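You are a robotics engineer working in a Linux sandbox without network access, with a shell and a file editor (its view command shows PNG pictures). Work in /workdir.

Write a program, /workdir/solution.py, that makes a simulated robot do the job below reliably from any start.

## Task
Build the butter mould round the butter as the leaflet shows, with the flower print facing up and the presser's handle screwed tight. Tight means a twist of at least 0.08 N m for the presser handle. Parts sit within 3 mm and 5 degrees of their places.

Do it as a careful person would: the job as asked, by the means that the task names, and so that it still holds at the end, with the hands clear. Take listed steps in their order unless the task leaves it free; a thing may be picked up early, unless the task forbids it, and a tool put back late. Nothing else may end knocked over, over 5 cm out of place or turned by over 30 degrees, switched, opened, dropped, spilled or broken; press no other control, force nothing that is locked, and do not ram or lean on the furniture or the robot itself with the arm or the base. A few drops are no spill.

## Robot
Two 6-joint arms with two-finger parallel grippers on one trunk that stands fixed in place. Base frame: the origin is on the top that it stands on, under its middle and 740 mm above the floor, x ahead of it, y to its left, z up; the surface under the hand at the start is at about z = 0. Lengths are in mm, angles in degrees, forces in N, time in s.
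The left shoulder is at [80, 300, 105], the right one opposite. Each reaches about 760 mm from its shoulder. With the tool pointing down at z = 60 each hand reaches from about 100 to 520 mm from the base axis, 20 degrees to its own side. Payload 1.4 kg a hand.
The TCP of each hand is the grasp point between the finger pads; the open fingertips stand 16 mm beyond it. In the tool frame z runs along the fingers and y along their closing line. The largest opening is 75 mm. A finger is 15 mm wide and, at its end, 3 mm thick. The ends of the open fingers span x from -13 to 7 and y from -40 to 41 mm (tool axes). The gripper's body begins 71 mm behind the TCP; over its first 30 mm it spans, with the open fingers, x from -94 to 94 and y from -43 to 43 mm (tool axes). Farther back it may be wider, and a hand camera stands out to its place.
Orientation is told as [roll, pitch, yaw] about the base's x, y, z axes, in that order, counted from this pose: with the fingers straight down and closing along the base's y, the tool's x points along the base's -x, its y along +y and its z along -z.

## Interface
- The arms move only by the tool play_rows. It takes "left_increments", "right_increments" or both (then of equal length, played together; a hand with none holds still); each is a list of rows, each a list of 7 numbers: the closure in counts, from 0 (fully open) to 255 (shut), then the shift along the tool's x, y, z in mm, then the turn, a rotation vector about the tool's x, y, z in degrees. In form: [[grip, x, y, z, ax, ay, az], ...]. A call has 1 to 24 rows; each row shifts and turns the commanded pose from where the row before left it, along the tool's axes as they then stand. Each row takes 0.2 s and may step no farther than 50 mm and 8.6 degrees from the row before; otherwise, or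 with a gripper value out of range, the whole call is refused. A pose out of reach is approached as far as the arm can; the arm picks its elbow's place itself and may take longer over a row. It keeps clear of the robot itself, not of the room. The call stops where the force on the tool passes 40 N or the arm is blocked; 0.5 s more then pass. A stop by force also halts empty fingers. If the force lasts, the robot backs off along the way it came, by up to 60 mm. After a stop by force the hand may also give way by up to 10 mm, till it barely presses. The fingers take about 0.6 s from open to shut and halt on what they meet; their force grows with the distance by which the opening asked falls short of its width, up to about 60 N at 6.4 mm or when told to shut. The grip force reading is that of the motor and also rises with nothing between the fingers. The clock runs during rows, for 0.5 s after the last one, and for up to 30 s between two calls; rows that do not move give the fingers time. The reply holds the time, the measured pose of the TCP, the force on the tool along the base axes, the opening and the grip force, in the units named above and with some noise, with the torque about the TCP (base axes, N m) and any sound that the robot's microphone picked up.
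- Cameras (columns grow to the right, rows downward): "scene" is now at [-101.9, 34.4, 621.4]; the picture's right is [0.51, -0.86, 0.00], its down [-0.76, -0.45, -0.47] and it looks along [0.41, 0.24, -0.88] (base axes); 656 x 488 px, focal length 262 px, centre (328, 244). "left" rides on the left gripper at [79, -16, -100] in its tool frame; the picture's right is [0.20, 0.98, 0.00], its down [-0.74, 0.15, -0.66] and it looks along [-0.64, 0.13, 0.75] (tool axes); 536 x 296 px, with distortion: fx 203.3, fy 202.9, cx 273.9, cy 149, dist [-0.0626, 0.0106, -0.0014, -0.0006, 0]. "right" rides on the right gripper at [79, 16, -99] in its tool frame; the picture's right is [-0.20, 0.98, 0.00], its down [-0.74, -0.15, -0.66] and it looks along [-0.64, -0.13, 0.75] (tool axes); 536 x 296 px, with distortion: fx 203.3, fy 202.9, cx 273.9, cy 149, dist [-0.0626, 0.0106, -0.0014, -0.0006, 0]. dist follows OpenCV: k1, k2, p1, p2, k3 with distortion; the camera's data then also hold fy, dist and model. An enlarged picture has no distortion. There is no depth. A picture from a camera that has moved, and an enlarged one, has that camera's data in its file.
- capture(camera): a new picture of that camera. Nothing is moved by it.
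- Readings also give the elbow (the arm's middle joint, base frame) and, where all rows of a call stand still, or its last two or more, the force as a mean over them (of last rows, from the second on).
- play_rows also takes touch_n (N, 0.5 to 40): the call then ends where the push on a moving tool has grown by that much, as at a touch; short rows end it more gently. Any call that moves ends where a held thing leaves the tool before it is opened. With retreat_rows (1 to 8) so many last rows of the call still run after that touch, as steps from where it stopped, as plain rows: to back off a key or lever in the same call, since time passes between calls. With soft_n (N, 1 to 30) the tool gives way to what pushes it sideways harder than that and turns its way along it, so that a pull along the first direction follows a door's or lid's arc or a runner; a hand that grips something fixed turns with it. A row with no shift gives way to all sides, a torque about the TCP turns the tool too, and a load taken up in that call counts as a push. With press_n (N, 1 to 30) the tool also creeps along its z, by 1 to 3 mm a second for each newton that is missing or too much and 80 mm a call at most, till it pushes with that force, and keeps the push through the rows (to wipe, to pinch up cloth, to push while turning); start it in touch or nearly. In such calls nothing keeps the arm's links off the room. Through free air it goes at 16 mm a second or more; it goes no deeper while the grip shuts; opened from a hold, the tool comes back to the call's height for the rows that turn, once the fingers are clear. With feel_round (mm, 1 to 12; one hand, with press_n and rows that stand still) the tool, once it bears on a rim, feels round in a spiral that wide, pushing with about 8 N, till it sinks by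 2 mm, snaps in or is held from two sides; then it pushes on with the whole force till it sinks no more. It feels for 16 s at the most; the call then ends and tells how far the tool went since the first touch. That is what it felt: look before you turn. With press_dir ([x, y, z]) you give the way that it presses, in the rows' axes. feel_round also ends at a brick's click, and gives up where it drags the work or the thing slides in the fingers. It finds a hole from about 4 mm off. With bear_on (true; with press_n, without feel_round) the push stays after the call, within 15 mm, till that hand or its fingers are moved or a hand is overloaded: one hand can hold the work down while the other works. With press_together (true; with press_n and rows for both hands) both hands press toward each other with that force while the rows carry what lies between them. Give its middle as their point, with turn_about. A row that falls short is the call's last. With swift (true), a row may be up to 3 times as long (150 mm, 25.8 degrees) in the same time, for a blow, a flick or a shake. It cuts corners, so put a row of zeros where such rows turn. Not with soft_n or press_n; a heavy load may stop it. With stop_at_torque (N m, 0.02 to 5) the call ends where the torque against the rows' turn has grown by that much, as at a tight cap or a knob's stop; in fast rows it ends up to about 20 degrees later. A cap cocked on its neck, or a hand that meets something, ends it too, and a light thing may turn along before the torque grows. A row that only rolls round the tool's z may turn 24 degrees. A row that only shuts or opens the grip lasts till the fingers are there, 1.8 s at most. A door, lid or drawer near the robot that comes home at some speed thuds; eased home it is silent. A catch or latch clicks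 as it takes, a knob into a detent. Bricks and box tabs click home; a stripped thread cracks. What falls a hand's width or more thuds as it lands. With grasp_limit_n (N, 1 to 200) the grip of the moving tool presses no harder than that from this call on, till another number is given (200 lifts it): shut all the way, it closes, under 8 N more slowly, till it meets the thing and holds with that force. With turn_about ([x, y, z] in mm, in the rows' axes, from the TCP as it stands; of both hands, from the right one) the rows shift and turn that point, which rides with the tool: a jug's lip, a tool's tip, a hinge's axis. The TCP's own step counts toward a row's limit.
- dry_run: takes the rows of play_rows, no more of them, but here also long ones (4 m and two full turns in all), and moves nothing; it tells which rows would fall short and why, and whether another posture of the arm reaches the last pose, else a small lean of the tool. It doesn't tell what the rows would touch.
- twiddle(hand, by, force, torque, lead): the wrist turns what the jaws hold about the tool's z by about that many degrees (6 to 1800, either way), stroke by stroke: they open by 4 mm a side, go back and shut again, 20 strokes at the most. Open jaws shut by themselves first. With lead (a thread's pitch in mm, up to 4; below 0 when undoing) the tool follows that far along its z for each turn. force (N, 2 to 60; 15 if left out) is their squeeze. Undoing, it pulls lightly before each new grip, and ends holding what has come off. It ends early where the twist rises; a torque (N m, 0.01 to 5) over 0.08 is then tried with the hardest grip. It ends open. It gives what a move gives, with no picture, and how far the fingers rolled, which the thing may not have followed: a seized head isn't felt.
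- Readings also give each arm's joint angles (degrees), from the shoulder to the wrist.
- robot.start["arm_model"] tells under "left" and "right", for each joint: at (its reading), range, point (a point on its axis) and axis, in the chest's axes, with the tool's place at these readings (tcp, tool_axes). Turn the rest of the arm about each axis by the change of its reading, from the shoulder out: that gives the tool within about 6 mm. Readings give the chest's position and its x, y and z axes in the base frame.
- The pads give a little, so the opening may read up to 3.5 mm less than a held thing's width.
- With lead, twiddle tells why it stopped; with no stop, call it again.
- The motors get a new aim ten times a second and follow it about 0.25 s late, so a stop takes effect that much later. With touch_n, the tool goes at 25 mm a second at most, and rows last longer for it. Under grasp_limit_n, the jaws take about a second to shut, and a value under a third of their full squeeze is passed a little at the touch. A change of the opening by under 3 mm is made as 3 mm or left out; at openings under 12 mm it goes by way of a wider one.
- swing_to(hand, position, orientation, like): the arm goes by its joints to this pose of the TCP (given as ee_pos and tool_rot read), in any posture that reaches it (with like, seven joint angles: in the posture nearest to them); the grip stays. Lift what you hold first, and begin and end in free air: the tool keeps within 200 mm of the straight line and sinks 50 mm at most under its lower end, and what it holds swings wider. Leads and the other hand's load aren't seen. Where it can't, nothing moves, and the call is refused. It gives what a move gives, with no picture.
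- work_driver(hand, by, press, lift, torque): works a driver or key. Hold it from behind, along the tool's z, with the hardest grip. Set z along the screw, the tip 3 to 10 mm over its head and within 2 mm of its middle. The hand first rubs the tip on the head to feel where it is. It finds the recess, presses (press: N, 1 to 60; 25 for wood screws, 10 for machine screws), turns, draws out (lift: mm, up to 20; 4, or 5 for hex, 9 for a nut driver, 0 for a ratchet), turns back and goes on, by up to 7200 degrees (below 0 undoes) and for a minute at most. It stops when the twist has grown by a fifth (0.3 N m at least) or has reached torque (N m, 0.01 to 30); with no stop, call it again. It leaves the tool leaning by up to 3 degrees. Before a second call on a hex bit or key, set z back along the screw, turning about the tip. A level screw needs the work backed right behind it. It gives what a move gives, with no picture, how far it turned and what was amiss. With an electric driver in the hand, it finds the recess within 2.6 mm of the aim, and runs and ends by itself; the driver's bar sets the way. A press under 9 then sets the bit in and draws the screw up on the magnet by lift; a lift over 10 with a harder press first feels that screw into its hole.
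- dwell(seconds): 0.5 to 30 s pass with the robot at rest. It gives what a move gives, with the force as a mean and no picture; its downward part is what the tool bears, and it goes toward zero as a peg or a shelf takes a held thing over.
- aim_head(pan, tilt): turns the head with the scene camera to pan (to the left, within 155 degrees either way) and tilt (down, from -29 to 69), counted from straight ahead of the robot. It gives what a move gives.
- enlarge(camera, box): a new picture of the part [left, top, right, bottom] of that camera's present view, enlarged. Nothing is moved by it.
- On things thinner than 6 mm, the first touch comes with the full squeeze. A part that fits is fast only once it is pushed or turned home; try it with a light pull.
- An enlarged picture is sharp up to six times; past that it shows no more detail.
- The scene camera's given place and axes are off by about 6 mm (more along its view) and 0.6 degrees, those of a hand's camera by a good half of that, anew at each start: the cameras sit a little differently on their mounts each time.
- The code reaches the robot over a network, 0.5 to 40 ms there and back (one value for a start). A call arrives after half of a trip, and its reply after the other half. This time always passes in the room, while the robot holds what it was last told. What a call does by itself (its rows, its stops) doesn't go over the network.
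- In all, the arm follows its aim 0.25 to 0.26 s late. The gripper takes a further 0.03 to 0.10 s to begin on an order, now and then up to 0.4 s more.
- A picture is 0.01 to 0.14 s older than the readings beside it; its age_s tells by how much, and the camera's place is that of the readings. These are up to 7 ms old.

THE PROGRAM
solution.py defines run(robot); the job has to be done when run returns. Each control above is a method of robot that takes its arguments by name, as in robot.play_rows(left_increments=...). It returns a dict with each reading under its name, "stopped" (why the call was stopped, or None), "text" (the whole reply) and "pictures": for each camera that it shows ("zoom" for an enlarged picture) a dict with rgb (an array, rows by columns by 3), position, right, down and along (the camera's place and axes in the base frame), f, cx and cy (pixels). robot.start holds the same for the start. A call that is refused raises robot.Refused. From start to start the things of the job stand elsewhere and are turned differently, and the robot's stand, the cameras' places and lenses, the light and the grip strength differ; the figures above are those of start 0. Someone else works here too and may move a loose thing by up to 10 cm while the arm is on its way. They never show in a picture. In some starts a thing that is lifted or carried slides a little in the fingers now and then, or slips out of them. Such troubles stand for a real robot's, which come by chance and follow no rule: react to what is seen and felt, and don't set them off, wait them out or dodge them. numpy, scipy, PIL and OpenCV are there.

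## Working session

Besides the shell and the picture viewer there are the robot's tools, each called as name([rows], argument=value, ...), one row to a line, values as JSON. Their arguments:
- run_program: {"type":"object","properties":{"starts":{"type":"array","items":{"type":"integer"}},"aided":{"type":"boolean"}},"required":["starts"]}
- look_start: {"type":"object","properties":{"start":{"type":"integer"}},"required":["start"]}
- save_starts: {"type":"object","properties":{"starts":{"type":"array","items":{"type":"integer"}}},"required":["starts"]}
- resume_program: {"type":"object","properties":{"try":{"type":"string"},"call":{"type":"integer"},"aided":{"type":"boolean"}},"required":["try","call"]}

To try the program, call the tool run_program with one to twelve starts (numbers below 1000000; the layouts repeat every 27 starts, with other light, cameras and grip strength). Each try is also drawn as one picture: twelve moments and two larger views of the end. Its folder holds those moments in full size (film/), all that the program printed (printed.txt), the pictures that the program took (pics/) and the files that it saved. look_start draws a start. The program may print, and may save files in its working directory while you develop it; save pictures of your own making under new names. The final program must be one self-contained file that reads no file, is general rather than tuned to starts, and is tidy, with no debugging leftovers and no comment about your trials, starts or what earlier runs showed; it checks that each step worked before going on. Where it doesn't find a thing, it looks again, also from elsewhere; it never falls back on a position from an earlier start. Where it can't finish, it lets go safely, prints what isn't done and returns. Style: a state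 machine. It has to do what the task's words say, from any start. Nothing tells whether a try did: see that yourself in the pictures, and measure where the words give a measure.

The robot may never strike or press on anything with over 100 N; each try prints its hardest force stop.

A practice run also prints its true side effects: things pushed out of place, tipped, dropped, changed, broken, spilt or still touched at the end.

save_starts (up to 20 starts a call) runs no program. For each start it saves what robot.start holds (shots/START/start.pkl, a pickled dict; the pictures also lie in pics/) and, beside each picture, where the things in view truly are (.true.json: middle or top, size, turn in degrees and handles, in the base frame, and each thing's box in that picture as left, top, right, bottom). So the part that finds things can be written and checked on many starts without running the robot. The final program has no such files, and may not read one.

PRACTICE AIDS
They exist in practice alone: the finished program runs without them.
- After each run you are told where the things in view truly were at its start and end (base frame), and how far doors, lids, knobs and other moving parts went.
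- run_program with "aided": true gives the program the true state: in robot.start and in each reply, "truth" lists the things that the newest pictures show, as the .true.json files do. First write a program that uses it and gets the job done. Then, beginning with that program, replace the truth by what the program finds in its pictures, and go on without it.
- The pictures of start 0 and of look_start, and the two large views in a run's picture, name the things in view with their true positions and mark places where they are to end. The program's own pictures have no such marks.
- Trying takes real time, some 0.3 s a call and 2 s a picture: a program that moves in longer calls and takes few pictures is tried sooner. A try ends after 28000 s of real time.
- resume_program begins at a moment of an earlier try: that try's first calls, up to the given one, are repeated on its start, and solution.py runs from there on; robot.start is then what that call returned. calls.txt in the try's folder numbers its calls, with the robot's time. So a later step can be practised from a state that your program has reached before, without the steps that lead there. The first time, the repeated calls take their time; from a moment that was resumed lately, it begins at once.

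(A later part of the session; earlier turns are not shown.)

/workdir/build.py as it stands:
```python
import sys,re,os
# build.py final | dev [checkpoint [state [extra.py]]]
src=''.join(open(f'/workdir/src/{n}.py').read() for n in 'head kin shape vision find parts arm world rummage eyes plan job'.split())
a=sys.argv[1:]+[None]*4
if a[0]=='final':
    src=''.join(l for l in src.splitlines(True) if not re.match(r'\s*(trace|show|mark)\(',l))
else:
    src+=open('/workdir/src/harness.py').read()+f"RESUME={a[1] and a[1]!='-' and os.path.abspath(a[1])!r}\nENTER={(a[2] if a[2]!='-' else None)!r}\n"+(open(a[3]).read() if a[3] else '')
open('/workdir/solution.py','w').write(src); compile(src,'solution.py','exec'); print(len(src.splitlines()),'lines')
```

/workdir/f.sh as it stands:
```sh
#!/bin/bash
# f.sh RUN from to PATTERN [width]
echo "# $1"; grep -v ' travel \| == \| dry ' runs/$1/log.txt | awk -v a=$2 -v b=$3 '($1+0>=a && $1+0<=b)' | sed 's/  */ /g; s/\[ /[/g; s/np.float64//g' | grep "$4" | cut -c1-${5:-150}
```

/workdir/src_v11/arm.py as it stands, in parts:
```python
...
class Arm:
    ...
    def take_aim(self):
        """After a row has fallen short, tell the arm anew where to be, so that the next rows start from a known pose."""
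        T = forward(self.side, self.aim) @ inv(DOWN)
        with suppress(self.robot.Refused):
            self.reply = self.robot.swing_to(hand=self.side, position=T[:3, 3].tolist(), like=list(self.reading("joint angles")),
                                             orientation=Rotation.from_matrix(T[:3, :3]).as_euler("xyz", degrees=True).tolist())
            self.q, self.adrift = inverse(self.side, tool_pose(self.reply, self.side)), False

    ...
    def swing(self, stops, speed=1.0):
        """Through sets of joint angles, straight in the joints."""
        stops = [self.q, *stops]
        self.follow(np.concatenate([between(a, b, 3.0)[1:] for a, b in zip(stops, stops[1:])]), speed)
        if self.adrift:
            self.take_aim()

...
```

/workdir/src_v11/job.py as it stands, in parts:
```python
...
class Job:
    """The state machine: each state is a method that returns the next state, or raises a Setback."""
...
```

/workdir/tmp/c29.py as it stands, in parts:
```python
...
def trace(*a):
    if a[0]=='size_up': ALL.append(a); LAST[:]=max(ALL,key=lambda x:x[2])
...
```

```bash
cd /workdir && ./f.sh 054_start251 0 999 " L " 100 | cut -d' ' -f5- 
```

```text
----- 60 12
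go 4 [1.05 -1.45 0.8 ] [0.42 -2.18 0.93]
still 1 [1.17 -1.66 0.99] [0.42 -2.18 0.93]
still 1 [1.17 -1.66 0.99] [0.42 -2.18 0.93]
still 4 [1.17 -1.66 0.99] [0.42 -2.18 0.93]
still 12 [1.17 -1.66 0.99] [0.42 -2.18 0.93]
----- 60 -4
go 4 [-0.64 -0.29 -0.07] [-0.28 -0.98 -6.17]
still 1 [-0.64 -0.32 -0.04] [-0.28 -0.98 -6.27]
still 1 [-0.64 -0.32 -0.04] [-0.28 -0.98 -6.27]
still 4 [-0.64 -0.32 -0.04] [-0.28 -0.98 -6.27]
still 12 [-0.64 -0.32 -0.04] [-0.28 -0.98 -6.27]
----- 60 2
go 4 [0.17 -1.51 0.44] [0.92 -3.08 -5.97]
still 1 [0.17 -1.51 0.44] [0.92 -3.08 -5.97]
still 1 [0.17 -1.51 0.44] [0.92 -3.08 -5.97]
still 4 [0.17 -1.51 0.44] [0.92 -3.08 -5.97]
still 12 [0.17 -1.51 0.44] [0.92 -3.08 -5.97]
----- 40 12
go 4 [0.7 -0.93 0.54] [1.83 -0.22 1.36]
still 1 [0.67 -0.87 0.49] [1.83 -0.22 1.46]
still 1 [0.67 -0.87 0.49] [1.83 -0.22 1.46]
still 4 [0.67 -0.87 0.49] [1.83 -0.22 1.46]
still 12 [0.67 -0.87 0.49] [1.83 -0.22 1.46]
----- 40 -4
go 4 [-0.32 -0.45 0.07] [0.43 0.88 -5.04]
still 1 [-0.31 -0.5 0.11] [0.53 0.98 -5.14]
still 1 [-0.31 -0.5 0.11] [0.53 0.98 -5.14]
still 4 [-0.31 -0.5 0.11] [0.53 0.98 -5.14]
still 12 [-0.31 -0.5 0.11] [0.53 0.98 -5.14]
----- 40 2
go 4 [0.35 -1.83 0.68] [1.23 -0.22 -6.34]
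still 1 [0.35 -1.83 0.68] [1.23 -0.22 -6.34]
still 1 [0.35 -1.83 0.68] [1.23 -0.22 -6.34]
still 4 [0.35 -1.83 0.68] [1.23 -0.22 -6.34]
still 12 [0.35 -1.83 0.68] [1.23 -0.22 -6.34]
----- 32 12
go 4 [1.27 -2.01 1.14] [2.25 -0.54 1.46]
still 1 [1.52 -2.47 1.46] [2.35 -0.54 1.56]
still 1 [1.52 -2.47 1.46] [2.35 -0.54 1.56]
still 4 [1.52 -2.47 1.46] [2.35 -0.54 1.56]
still 12 [1.52 -2.47 1.46] [2.35 -0.54 1.56]
----- 32 -4
go 4 [0.16 -1.31 0.45] [1.05 0.96 -5.24]
still 1 [0.17 -1.39 0.43] [1.35 0.96 -5.74]
still 1 [0.17 -1.39 0.43] [1.35 0.96 -5.74]
still 4 [0.17 -1.39 0.43] [1.35 0.96 -5.74]
still 12 [0.17 -1.39 0.43] [1.35 0.96 -5.74]
----- 32 2
go 4 [0.48 -2.07 0.79] [1.45 0.76 -6.24]
still 1 [0.48 -2.07 0.79] [1.45 0.76 -6.24]
still 1 [0.48 -2.07 0.79] [1.45 0.76 -6.24]
still 4 [0.48 -2.07 0.79] [1.45 0.76 -6.24]
still 12 [0.48 -2.07 0.79] [1.45 0.76 -6.24]
----- 24 12
go 4 [1.25 -1.83 0.99] [0.98 -1.57 2.37]
still 1 [1.14 -1.57 0.84] [1.48 -1.37 2.57]
still 1 [1.14 -1.57 0.84] [1.48 -1.37 2.57]
still 4 [1.14 -1.57 0.84] [1.48 -1.37 2.57]
still 12 [1.14 -1.57 0.84] [1.48 -1.37 2.57]
----- 24 -4
go 4 [0.07 -0.2 0.24] [0.08 0.63 0.07]
still 1 [0.07 -0.2 0.24] [0.08 0.63 0.07]
still 1 [0.07 -0.2 0.24] [0.08 0.63 0.07]
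still 4 [0.07 -0.2 0.24] [0.08 0.63 0.07]
still 12 [0.07 -0.2 0.24] [0.08 0.63 0.07]
----- 24 2
go 4 [0.01 -0.8 0.08] [0.68 0.93 -4.33]
still 1 [0.01 -0.8 0.08] [0.68 0.93 -4.33]
still 1 [0.01 -0.8 0.08] [0.68 0.93 -4.33]
still 4 [0.01 -0.8 0.08] [0.68 0.93 -4.33]
still 12 [0.01 -0.8 0.08] [0.68 0.93 -4.33]
```

```bash
cd /workdir && cat > tmp/lagx.py <<'E'
PATIENCE=6
def wake(self):
  for side,sg in (('left',1),('right',-1)):
    arm=self.arms[side]; raised = np.array([-10*sg, -5, 85, 20, 0, 0])
    arm.swing([arm.q - [0, 35, 0, 0, 0, 0], raised])
    for sync in (0,1):
        if sync: arm.take_aim()
        arm.swing([np.r_[120*sg, raised[1:]]])
        for q in ([120*sg,30,30,70,0,0],[100*sg,0,100,50,30,90]):
            e=[]
            for s in (-1,1):
                arm.swing([np.array(q)+s*4.]); arm.swing([np.array(q,float)],0.3); e.append(arm.aim-arm.q)
            trace("L",side,sync,(e[0]+e[1])/2,(e[0]-e[1])/2)
        arm.swing([np.r_[120*sg, raised[1:]],raised])
Job.wake=wake
E
python3 build.py dev - - tmp/lagx.py
```

```text
2625 lines
```

run_program(starts=[235,238,212], aided=true)

```text
start 235: the program ran to its end; ended at 142 s after 52 calls; force stops 0; side effects: none; picture: runs/055_start235/film.png
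truly, at the start (base frame, mm): butter mould base middle [293.0, 56.0, 18.0], turned -96.0 degrees; flower print plate middle [102.0, -94.0, 6.0], turned -144.0 degrees; chilled butter block middle [462.0, 7.0, 24.0], turned 65.0 degrees; grooved side board middle [424.0, 310.0, 46.0], turned -84.0 degrees; end board middle [338.0, 253.0, 42.0], turned 6.0 degrees; clamping yoke middle [154.0, 166.0, 21.0], turned 171.0 degrees; grooved side board middle [379.0, 305.0, 46.0], turned -84.0 degrees; end board middle [328.0, 347.0, 42.0], turned 6.0 degrees; clamping yoke middle [204.0, 408.0, 21.0], turned -164.0 degrees; presser plate middle [212.0, -306.0, 15.0], turned 71.0 degrees; presser handle middle [223.0, -195.0, 17.0], turned -14.0 degrees; board rack middle [379.0, 305.0, 11.0], turned -84.0 degrees; butter saucer middle [333.0, -189.0, 6.0], turned -96.0 degrees; milk setting bowl middle [553.0, -444.0, 42.0], turned -96.0 degrees; cream crock middle [661.0, 500.0, 97.0], turned -96.0 degrees; leaflet middle [646.0, -33.0, 133.0], turned -101.0 degrees
truly, at the end (base frame, mm): butter mould base middle [293.0, 56.0, 18.0], turned -96.0 degrees; flower print plate middle [102.0, -94.0, 6.0], turned -144.0 degrees; chilled butter block middle [462.0, 7.0, 24.0], turned 65.0 degrees; grooved side board middle [424.0, 310.0, 46.0], turned -84.0 degrees; end board middle [338.0, 253.0, 42.0], turned 6.0 degrees; clamping yoke middle [154.0, 166.0, 21.0], turned 171.0 degrees; grooved side board middle [379.0, 305.0, 46.0], turned -84.0 degrees; end board middle [328.0, 347.0, 42.0], turned 6.0 degrees; clamping yoke middle [204.0, 408.0, 21.0], turned -164.0 degrees; presser plate middle [212.0, -306.0, 15.0], turned 71.0 degrees; presser handle middle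 [223.0, -195.0, 17.0], turned -14.0 degrees; leaflet middle [646.0, -33.0, 133.0], turned -101.0 degrees; milk setting bowl middle [553.0, -444.0, 42.0], turned -96.0 degrees; butter saucer middle [333.0, -189.0, 6.0], turned -96.0 degrees; board rack middle [379.0, 305.0, 11.0], turned -84.0 degrees

start 238: the program ran to its end; ended at 143 s after 52 calls; force stops 0; side effects: none; picture: runs/055_start238/film.png
truly, at the start (base frame, mm): butter mould base middle [400.0, 23.0, 18.0], turned -24.0 degrees; flower print plate middle [169.0, -34.0, 6.0], turned 66.0 degrees; chilled butter block middle [302.0, -450.0, 24.0], turned -4.0 degrees; grooved side board middle [417.0, 279.0, 46.0], turned -103.0 degrees; end board middle [317.0, 254.0, 42.0], turned -13.0 degrees; clamping yoke middle [188.0, 468.0, 21.0], turned -31.0 degrees; grooved side board middle [372.0, 290.0, 46.0], turned -103.0 degrees; end board middle [338.0, 346.0, 42.0], turned -13.0 degrees; clamping yoke middle [332.0, 486.0, 21.0], turned 177.0 degrees; presser plate middle [189.0, -320.0, 15.0], turned -72.0 degrees; presser handle middle [287.0, -364.0, 17.0], turned 173.0 degrees; board rack middle [372.0, 290.0, 11.0], turned -103.0 degrees; butter saucer middle [347.0, -240.0, 6.0], turned -90.0 degrees; milk setting bowl middle [593.0, -469.0, 42.0], turned -90.0 degrees; cream crock middle [599.0, 481.0, 97.0], turned -90.0 degrees; leaflet middle [686.0, -25.0, 133.0], turned -91.0 degrees
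truly, at the end (base frame, mm): butter mould base middle [400.0, 23.0, 18.0], turned -24.0 degrees; flower print plate middle [169.0, -34.0, 6.0], turned 66.0 degrees; chilled butter block middle [302.0, -450.0, 24.0], turned -4.0 degrees; grooved side board middle [417.0, 279.0, 46.0], turned -103.0 degrees; end board middle [317.0, 254.0, 42.0], turned -13.0 degrees; grooved side board middle [372.0, 290.0, 46.0], turned -103.0 degrees; end board middle [338.0, 346.0, 42.0], turned -13.0 degrees; clamping yoke middle [332.0, 486.0, 21.0], turned 177.0 degrees; presser plate middle [189.0, -320.0, 15.0], turned -72.0 degrees; presser handle middle [287.0, -364.0, 17.0], turned 173.0 degrees; leaflet middle [686.0, -25.0, 133.0], turned -91.0 degrees; board rack middle [372.0, 290.0, 11.0], turned -103.0 degrees; cream crock middle [599.0, 481.0, 97.0], turned -90.0 degrees; butter saucer middle [347.0, -240.0, 6.0], turned -90.0 degrees; milk setting bowl middle [593.0, -469.0, 42.0], turned -90.0 degrees

start 212: the program ran to its end; ended at 144 s after 52 calls; force stops 0; side effects: none; picture: runs/055_start212/film.png
truly, at the start (base frame, mm): butter mould base middle [398.0, 187.0, 18.0], turned -19.0 degrees; flower print plate middle [149.0, -6.0, 6.0], turned 99.0 degrees; chilled butter block middle [257.0, -64.0, 24.0], turned -101.0 degrees; grooved side board middle [453.0, 466.0, 46.0], turned -110.0 degrees; end board middle [350.0, 454.0, 42.0], turned -20.0 degrees; clamping yoke middle [524.0, 490.0, 21.0], turned 171.0 degrees; grooved side board middle [409.0, 482.0, 46.0], turned -110.0 degrees; end board middle [383.0, 543.0, 42.0], turned -20.0 degrees; clamping yoke middle [444.0, 745.0, 21.0], turned -63.0 degrees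; presser plate middle [53.0, -125.0, 15.0], turned 51.0 degrees; presser handle middle [269.0, -235.0, 17.0], turned -39.0 degrees; milk setting bowl middle [534.0, -302.0, 42.0], turned -102.0 degrees; board rack middle [409.0, 482.0, 11.0], turned -110.0 degrees; butter saucer middle [342.0, -27.0, 6.0], turned -102.0 degrees
truly, at the end (base frame, mm): butter mould base middle [398.0, 187.0, 18.0], turned -19.0 degrees; flower print plate middle [149.0, -6.0, 6.0], turned 99.0 degrees; chilled butter block middle [257.0, -64.0, 24.0], turned -101.0 degrees; grooved side board middle [453.0, 466.0, 46.0], turned -110.0 degrees; end board middle [350.0, 454.0, 42.0], turned -20.0 degrees; clamping yoke middle [524.0, 490.0, 21.0], turned 171.0 degrees; grooved side board middle [409.0, 482.0, 46.0], turned -110.0 degrees; end board middle [383.0, 543.0, 42.0], turned -20.0 degrees; clamping yoke middle [444.0, 745.0, 21.0], turned -63.0 degrees; presser plate middle [53.0, -125.0, 15.0], turned 51.0 degrees; presser handle middle [269.0, -235.0, 17.0], turned -39.0 degrees; milk setting bowl middle [534.0, -302.0, 42.0], turned -102.0 degrees; leaflet middle [674.0, 82.0, 133.0], turned -110.0 degrees
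```

```bash
cd /workdir && for s in 235 238 212; do ./f.sh 055_start$s 0 999 " L \|STOP\|Error" 130 | cut -d' ' -f5- ; done
```

```text
left 0 [-0.01 1.12 -1.61 0.84 0.07 0.13] [0.08 0.66 -0.31 0.38 0.62 0.32]
left 0 [0.02 -0.02 -0.21 0.01 -0. 0.09] [0.12 0.58 0.46 0.61 0.67 0.3 ]
left 1 [0.11 -0.14 0.66 -0.3 -0.18 -0.08] [0.27 0.51 -0.94 0.61 0.4 0.33]
left 1 [0.08 -0.22 0.01 -0.08 0.04 0.13] [0.11 0.63 0.55 0.39 0.7 0.37]
right 0 [-0.14 -0.11 0.13 -0.19 0.18 -0.01] [0.3 0.71 -0.31 0.52 0.49 0.36]
right 0 [-0.19 -0.02 -0.21 0. 0.24 0.02] [0.34 0.76 0.32 0.6 0.47 0.33]
right 1 [0.2 0.31 -0.91 0.69 -0.13 0.18] [0.37 0.59 -0.79 0.71 0.3 0.6 ]
right 1 [0.17 -0.16 -0.01 -0.02 -0.01 0.15] [0.24 0.69 0.42 0.58 0.53 0.41]

left 0 [-0.05 0.42 -0.71 0.05 0.03 0.09] [0.37 0.09 0.06 0.07 0.23 0.36]
left 0 [0.09 0.25 -0.37 0.09 -0. 0.12] [0.23 0.82 0.09 0.67 0.58 0.29]
left 1 [0.01 0.49 -0.94 0.82 0.07 0.06] [0.24 0.24 -0.24 0.21 0.31 0.28]
left 1 [0.18 -0.04 -0.24 -0.03 -0.09 0.19] [0.16 0.65 0.47 0.43 0.63 0.26]
right 0 [0.03 -0.8 1.85 -1.08 0.16 -0.04] [0.19 0.86 -1.52 1.02 0.49 0.37]
right 0 [0.06 0.03 -0.23 0.16 0.1 -0.04] [0.14 0.37 0.33 0.29 0.51 0.21]
right 1 [-0.01 0.28 -0.69 0.35 -0.18 0.05] [0.15 -0.17 1.36 -0.51 0.5 0.31]
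right 1 [-0.08 -0.08 -0.01 0.02 0.2 -0.1 ] [0.17 0.68 0.29 0.65 0.6 0.21]

left 0 [0.01 0.15 -0.06 0.2 -0.04 0.05] [0.21 0.64 -0.53 0.46 0.37 0.32]
left 0 [-0.05 -0.05 -0.16 -0.01 0.09 -0.1 ] [0.26 0.46 0.63 0.39 0.39 0.47]
left 1 [0.02 -0.14 -0.2 0.03 -0.03 -0.09] [0.11 -0.39 1.83 -0.79 0.49 0.23]
left 1 [0.01 -0.31 0.14 -0.15 0.04 0.1 ] [0.19 0.57 0.78 0.24 0.57 0.56]
right 0 [-0.17 0.48 -0.89 0.34 0. -0.05] [0.18 1.09 -1.9 1.14 0.7 0.27]
right 0 [0.06 -0.25 -0.17 0.12 0. -0.09] [0.26 0.42 0.52 0.28 0.4 0.51]
right 1 [0.03 -0.79 1.73 -0.85 0.06 0.08] [0.32 0.46 -0.17 0.32 0.42 0.47]
right 1 [0.04 -0.2 0.07 -0.13 -0. 0.06] [0.32 0.69 0.15 0.45 0.35 0.22]
```

```bash
cd /workdir && ls && wc -l src/*.py
```

```text
build.py
dev.py
dump.py
f.sh
fake.py
final_v10.py
lg.sh
lint.py
measure.py
mont.py
ov.py
pics
runs
shots
sm.sh
solution.py
src
src_v10
src_v11
src_v3
src_v4
src_v5
src_v6
src_v7
src_v8
src_v9
start0
sub.py
tmp
   139 src/arm.py
    49 src/explore_lib.py
   411 src/eyes.py
   124 src/find.py
    86 src/harness.py
     6 src/head.py
   577 src/job.py
   116 src/kin.py
   106 src/parts.py
   376 src/plan.py
   138 src/rummage.py
   181 src/shape.py
   194 src/vision.py
   154 src/world.py
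    40 src/x1.py
    40 src/x2.py
    22 src/x3.py
  2759 total
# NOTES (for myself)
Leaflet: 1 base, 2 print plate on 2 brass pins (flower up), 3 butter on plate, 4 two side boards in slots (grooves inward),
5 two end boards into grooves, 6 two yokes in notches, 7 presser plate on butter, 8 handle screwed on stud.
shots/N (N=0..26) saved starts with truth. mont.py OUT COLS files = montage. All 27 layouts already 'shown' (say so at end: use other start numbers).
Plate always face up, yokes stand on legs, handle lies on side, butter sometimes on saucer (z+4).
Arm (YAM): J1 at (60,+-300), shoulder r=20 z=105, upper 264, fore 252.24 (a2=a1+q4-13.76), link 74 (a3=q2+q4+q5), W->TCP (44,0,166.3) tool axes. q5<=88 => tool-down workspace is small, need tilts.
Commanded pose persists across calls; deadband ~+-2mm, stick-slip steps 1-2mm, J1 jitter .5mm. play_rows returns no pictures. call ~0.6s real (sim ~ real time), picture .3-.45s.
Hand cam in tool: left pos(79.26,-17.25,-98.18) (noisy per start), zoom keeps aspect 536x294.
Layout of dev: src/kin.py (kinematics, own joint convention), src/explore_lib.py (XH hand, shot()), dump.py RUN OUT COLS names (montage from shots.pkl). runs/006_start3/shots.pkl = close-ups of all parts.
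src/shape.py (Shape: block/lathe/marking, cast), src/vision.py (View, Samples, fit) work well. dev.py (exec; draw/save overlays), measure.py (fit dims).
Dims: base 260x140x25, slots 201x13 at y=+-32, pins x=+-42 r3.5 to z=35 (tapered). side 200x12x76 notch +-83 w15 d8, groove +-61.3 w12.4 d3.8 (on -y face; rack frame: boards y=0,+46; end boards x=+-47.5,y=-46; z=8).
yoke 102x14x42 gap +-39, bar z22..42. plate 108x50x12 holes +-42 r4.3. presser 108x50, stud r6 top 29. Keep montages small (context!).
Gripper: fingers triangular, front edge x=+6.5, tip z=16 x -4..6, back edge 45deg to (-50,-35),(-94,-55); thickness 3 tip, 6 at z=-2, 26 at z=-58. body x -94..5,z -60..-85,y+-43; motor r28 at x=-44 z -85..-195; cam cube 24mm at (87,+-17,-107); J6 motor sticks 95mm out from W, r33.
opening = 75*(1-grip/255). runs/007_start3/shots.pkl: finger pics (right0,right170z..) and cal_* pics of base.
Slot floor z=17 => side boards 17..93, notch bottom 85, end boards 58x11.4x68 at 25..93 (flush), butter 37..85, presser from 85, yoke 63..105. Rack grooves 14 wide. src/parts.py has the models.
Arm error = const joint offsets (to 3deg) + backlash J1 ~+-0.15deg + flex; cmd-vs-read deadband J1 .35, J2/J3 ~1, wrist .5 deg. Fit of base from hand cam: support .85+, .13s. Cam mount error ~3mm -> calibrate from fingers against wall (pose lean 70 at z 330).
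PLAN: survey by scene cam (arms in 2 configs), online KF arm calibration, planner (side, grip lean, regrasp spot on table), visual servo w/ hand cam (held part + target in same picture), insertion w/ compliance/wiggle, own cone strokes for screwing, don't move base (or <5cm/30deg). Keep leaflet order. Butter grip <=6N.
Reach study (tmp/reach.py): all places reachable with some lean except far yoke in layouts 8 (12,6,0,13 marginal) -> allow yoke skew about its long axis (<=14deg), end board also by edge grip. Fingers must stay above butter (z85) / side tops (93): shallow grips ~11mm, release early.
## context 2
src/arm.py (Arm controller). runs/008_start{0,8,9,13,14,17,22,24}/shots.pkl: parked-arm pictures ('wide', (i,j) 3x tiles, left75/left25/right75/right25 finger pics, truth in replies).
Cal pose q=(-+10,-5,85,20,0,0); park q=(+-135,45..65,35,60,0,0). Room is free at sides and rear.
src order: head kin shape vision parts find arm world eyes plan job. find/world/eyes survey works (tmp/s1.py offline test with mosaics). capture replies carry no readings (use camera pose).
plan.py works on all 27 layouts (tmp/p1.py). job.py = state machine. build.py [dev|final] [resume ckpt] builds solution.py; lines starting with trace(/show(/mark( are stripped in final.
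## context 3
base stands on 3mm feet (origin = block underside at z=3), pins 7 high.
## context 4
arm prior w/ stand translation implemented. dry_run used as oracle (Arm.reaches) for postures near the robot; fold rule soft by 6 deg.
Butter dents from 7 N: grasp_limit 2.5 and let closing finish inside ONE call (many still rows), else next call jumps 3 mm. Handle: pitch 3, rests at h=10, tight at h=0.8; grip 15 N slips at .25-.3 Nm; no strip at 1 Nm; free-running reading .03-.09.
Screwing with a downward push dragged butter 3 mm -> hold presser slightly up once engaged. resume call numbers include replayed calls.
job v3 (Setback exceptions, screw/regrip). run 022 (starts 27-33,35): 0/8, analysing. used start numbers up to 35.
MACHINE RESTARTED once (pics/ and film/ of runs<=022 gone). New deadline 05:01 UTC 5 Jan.
022 findings: butter crushed by grasp_limit closing (use position control instead); note_slid accepted wild fits at low support; check too strict; side boards knocked out (27, 32).
```

```bash
cd /workdir && cat src/head.py src/kin.py src/arm.py
```

```text
import itertools
from collections import namedtuple
from contextlib import suppress
from functools import partial

import cv2
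import numpy as np
from scipy.spatial.transform import Rotation

UP = np.array([0.0, 0.0, 1.0])


def pose(rot=None, pos=(0, 0, 0)):
    T = np.eye(4)
    if rot is not None:
        T[:3, :3] = rot
    T[:3, 3] = pos
    return T


def shift(x=0.0, y=0.0, z=0.0):
    return pose(None, (x, y, z))


def turn(axis, degrees):
    c, s = np.cos(np.radians(degrees)), np.sin(np.radians(degrees))
    i, j = {"x": (1, 2), "y": (2, 0), "z": (0, 1)}[axis]
    T = np.zeros(np.shape(degrees) + (4, 4)) + np.eye(4)
    T[..., i, i], T[..., i, j], T[..., j, i], T[..., j, j] = c, -s, s, c
    return T


def flat(x, y, yaw, z=0.0):
    return shift(x, y, z) @ turn("z", yaw)


def inv(T):
    return pose(T[:3, :3].T, -T[:3, :3].T @ T[:3, 3])


def apply(T, points):
    points = np.asarray(points, float)
    if T.ndim == 2:
        return points @ T[:3, :3].T + T[:3, 3]
    return points @ np.swapaxes(T[..., :3, :3], -1, -2) + T[..., None, :3, 3]


def rotvec(T):
    return np.degrees(Rotation.from_matrix(T[:3, :3]).as_rotvec())


def twist(v):
    return pose(Rotation.from_rotvec(np.radians(v[3:6])).as_matrix(), v[:3])


def untwist(T):
    return np.r_[T[:3, 3], rotvec(T)]


def yaw_of(T):
    return np.degrees(np.arctan2(T[1, 0], T[0, 0]))


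def wrap(angle, period=360.0):
    return (angle + period / 2) % period - period / 2


def blend(A, B, t):
    return A @ twist(untwist(inv(A) @ B) * t)


DOWN = turn("y", 180)
MOUNT = {"left": np.array([60.0, 300.0, 105.0]), "right": np.array([60.0, -300.0, 105.0])}
MAST = turn("y", -15)
SHOULDER, UPPER, FORE, BEND, LINK = 20.0, 264.0, 252.24, 13.76, 74.0
CRANK = np.array([44.0, 0.0, 166.3])
LOW = np.array([-140.0, -88.0, 22.0, -88.0, -80.0, -118.0])
HIGH = np.array([140.0, 118.0, 165.0, 88.0, 80.0, 118.0])


def frames(side, q):
    """Frames of upper arm, forearm, wrist link and tool, for one or many sets of joint angles."""
    q = np.moveaxis(np.asarray(q, float), -1, 0)
    upper = pose(None, MOUNT[side]) @ turn("z", q[0]) @ shift(SHOULDER) @ turn("y", q[1])
    fore = upper @ shift(z=UPPER) @ turn("y", q[2] - BEND)
    link = fore @ shift(z=FORE) @ turn("y", q[3] + BEND)
    tool = link @ shift(z=LINK) @ turn("x", -q[4]) @ turn("z", q[5]) @ shift(*CRANK)
    return upper, fore, link, tool


def forward(side, q):
    return frames(side, q)[-1]


def inverse(side, T):
    """Joint angles for one or many tool poses; beyond the arm's length the elbow comes out past its stop."""
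    R = T[..., :3, :3]
    w = T[..., :3, 3] - R @ CRANK - MOUNT[side]
    heading = np.arctan2(w[..., 1], w[..., 0])
    R = turn("z", -np.degrees(heading))[..., :3, :3] @ R
    swing = np.arcsin(np.clip(R[..., 1, 2], -1, 1))
    pitch = np.arctan2(R[..., 0, 2], R[..., 2, 2]) % (2 * np.pi)
    r = np.hypot(w[..., 0], w[..., 1]) - SHOULDER - LINK * np.sin(pitch)
    z = w[..., 2] - LINK * np.cos(pitch)
    c = np.clip((r * r + z * z - UPPER ** 2 - FORE ** 2) / (2 * UPPER * FORE), -1, 1)
    elbow = np.arccos(c)
    lift = np.arctan2(r, z) - np.arctan2(FORE * np.sin(elbow), UPPER + FORE * c)
    normal = R[..., 0, :] * np.cos(pitch)[..., None] - R[..., 2, :] * np.sin(pitch)[..., None]
    roll = np.arctan2(-normal[..., 1], normal[..., 0])
    q = np.degrees(np.stack([heading, lift, elbow, pitch - lift - elbow, swing, roll], -1))
    return q + [0, 0, BEND, -BEND, 0, 0]


def leeway(q, daring=0.0):
    """Degrees to the nearest end of a joint's useful range, or to where the hand may fold back on to the upper arm."""
    fold = 166 + daring - 11 * np.cos(np.radians(q[..., 5])) - 0.35 * q[..., 3] - q[..., 2]
    return np.minimum(np.minimum(q - LOW, HIGH - q).min(-1), fold)


def tool_pose(reply, side):
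    rot = Rotation.from_euler("xyz", reply[side + "_tool_rot"], degrees=True).as_matrix()
    return pose(rot @ DOWN[:3, :3], reply[side + "_ee_pos"])


# ---------------------------------------------------------------- driving an arm

DRAG = np.array([0.3, 0.7, 0.7, 0.5, 0.5, 0.5])
LAG_DOUBT = np.array([np.diag([d, 0.4 * d]) ** 2 for d in DRAG])


class Setback(Exception):
    """A step has not worked."""


class Arm:
    """One arm: what it is told, where it reads, and how far its soft joints trail their aim."""

    def __init__(self, robot, side):
        self.robot, self.side, self.reply = robot, side, robot.start
        self.q = inverse(side, tool_pose(robot.start, side))
        self.aim, self.way, self.grip, self.adrift = self.q.copy(), np.zeros(6), 0, False
        self.lag, self.lag_cov = np.c_[np.zeros(6), DRAG], LAG_DOUBT.copy()

    def reading(self, name):
        return self.reply[f"{self.side}_{name}"]

    def rows(self, aims, longest=np.inf, widest=np.inf):
        poses, rows = forward(self.side, np.r_[[self.aim], aims]), []
        for A, B in zip(poses, poses[1:]):
            step = untwist(inv(A) @ B)
            parts = int(max(np.linalg.norm(step[:3]) / longest, np.linalg.norm(step[3:]) / widest)) + 1
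            stops = [blend(A, B, k / parts) for k in range(parts + 1)]
            rows += [[self.grip, *untwist(inv(a) @ b).tolist()] for a, b in zip(stops, stops[1:])]
        return rows

    def play(self, aims, slipping=False, **options):
        """A row to each set of joint angles; where the fingers are expected to slip, that is no setback."""
        aims = np.clip(aims, 0.1 - HIGH, HIGH - 0.1)
        rows = self.rows(aims, 49, 8.5)
        for first in range(0, len(rows), 24):
            self.reply = self.robot.play_rows(**{self.side + "_increments": rows[first:first + 24]}, **options)
            self.q = inverse(self.side, tool_pose(self.reply, self.side))
            if self.reply["stopped"]:
                self.aim, self.way = self.q, np.zeros(6)
                if slipping and "left the tool" in self.reply["stopped"]:
                    return
                raise Setback(f"the {self.side} arm stopped: {self.reply['stopped']}")
            if "out of reach" in self.reply["text"]:
                self.aim, self.way, self.adrift = self.q + self.lag[:, 0], np.zeros(6), True
                if np.linalg.norm((forward(self.side, self.aim) - forward(self.side, aims[-1]))[:3, 3]) < 5:
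                    return
                raise Setback(f"the {self.side} arm fell short")
        self.aim = aims[-1]

    def take_aim(self):
        """After a row has fallen short, tell the arm anew where to be, so that the next rows start from a known pose."""
        T = forward(self.side, self.aim) @ inv(DOWN)
        with suppress(self.robot.Refused):
            self.reply = self.robot.swing_to(hand=self.side, position=T[:3, 3].tolist(), like=list(self.reading("joint angles")),
                                             orientation=Rotation.from_matrix(T[:3, :3]).as_euler("xyz", degrees=True).tolist())
            self.q, self.adrift = inverse(self.side, tool_pose(self.reply, self.side)), False

    def leading(self, path):
        """Aims that lie ahead of the path by each joint's sag and friction."""
        aims, anchor = [], self.q.copy()
        for q in path:
            moves = np.abs(q - anchor) > 0.15 * DRAG
            self.way = np.where(moves, np.sign(q - anchor), self.way)
            anchor = np.where(moves, q, anchor)
            aims.append(q + self.lag[:, 0] + self.way * self.lag[:, 1])
        return aims

    def follow(self, path, speed=1.0, free=True):
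        """Ease along joint angles; a move through free air also teaches the joints' lag."""
        path = np.r_[[self.q], path]
        poses = forward(self.side, path)
        steps = np.array([untwist(inv(A) @ B) for A, B in zip(poses, poses[1:])])
        cost = np.maximum(np.linalg.norm(steps[:, :3], axis=1) / 40, np.linalg.norm(steps[:, 3:], axis=1) / 7) / speed
        along = np.r_[0, np.cumsum(cost + 1e-9)]
        count = np.arange(int(along[-1] + 2.2))
        pace = np.cumsum(np.minimum(np.minimum(count + 1, count[::-1] + 0.6) / 2.5, 1.0))
        rows = np.stack([np.interp(pace / pace[-1] * along[-1], along, joint) for joint in path.T], 1)
        before = self.q
        self.play(self.leading(rows))
        if free:
            self.learn(before)

    def settle(self, q, within):
        """Creep to these joint angles, and again if the soft joints leave the tool farther off than so many mm."""
        for _ in range(3):
            self.follow([q], 0.1)
            if np.linalg.norm((forward(self.side, q) - forward(self.side, self.q))[:3, 3]) < within:
                break

    def learn(self, before):
        travel = min(np.linalg.norm(self.q - before) / 40, 1.5)
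        for j in range(6):
            self.lag_cov[j] += np.diag([0.6, 0.2]) ** 2 * DRAG[j] ** 2 * (travel ** 2 + 0.02)
            h = np.array([1.0, self.way[j]])
            short = self.aim[j] - self.q[j] - h @ self.lag[j]
            if abs(self.q[j] - before[j]) > 0.15 * DRAG[j] or short * self.way[j] > 0:
                gain = self.lag_cov[j] @ h / (h @ self.lag_cov[j] @ h + (0.15 * DRAG[j]) ** 2)
                self.lag[j] += gain * short
                self.lag_cov[j] -= np.outer(gain, h @ self.lag_cov[j])
        self.lag[:, 1] = np.clip(self.lag[:, 1], 0.2 * DRAG, 2.5 * DRAG)

    def unlearn(self):
        """Doubt the lag again, as a move that met something has taught it wrongly."""
        self.lag[:, 1], self.lag_cov = np.minimum(self.lag[:, 1], DRAG), LAG_DOUBT.copy()

    def swing(self, stops, speed=1.0):
        """Through sets of joint angles, straight in the joints."""
        stops = [self.q, *stops]
        self.follow(np.concatenate([between(a, b, 3.0)[1:] for a, b in zip(stops, stops[1:])]), speed)
        if self.adrift:
            self.take_aim()

    def touch_down(self):
        """Go straight down till what is held meets something."""
        T = forward(self.side, self.aim)
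        self.play([inverse(self.side, shift(z=-drop) @ T) for drop in np.arange(2, max(T[2, 3], 3), 10)], touch_n=6)

    def relax(self):
        """Stop pressing: aim at where the arm is."""
        self.way = np.zeros(6)
        self.play([self.q + self.lag[:, 0]])

    def open(self, opening, rows=1, force=200):
        self.grip = int(np.clip(round(255 * (1 - opening / 75)), 0, 255))
        self.play([self.aim] * rows, True, grasp_limit_n=force)

    def shut(self, force):
        self.open(0, 3, force)


def folded(q):
    return np.r_[q[0], -10, 90, 35, 0, q[5]]


def between(a, b, step):
    return np.linspace(a, b, int(np.abs(np.subtract(b, a)).max() / step) + 2)
```

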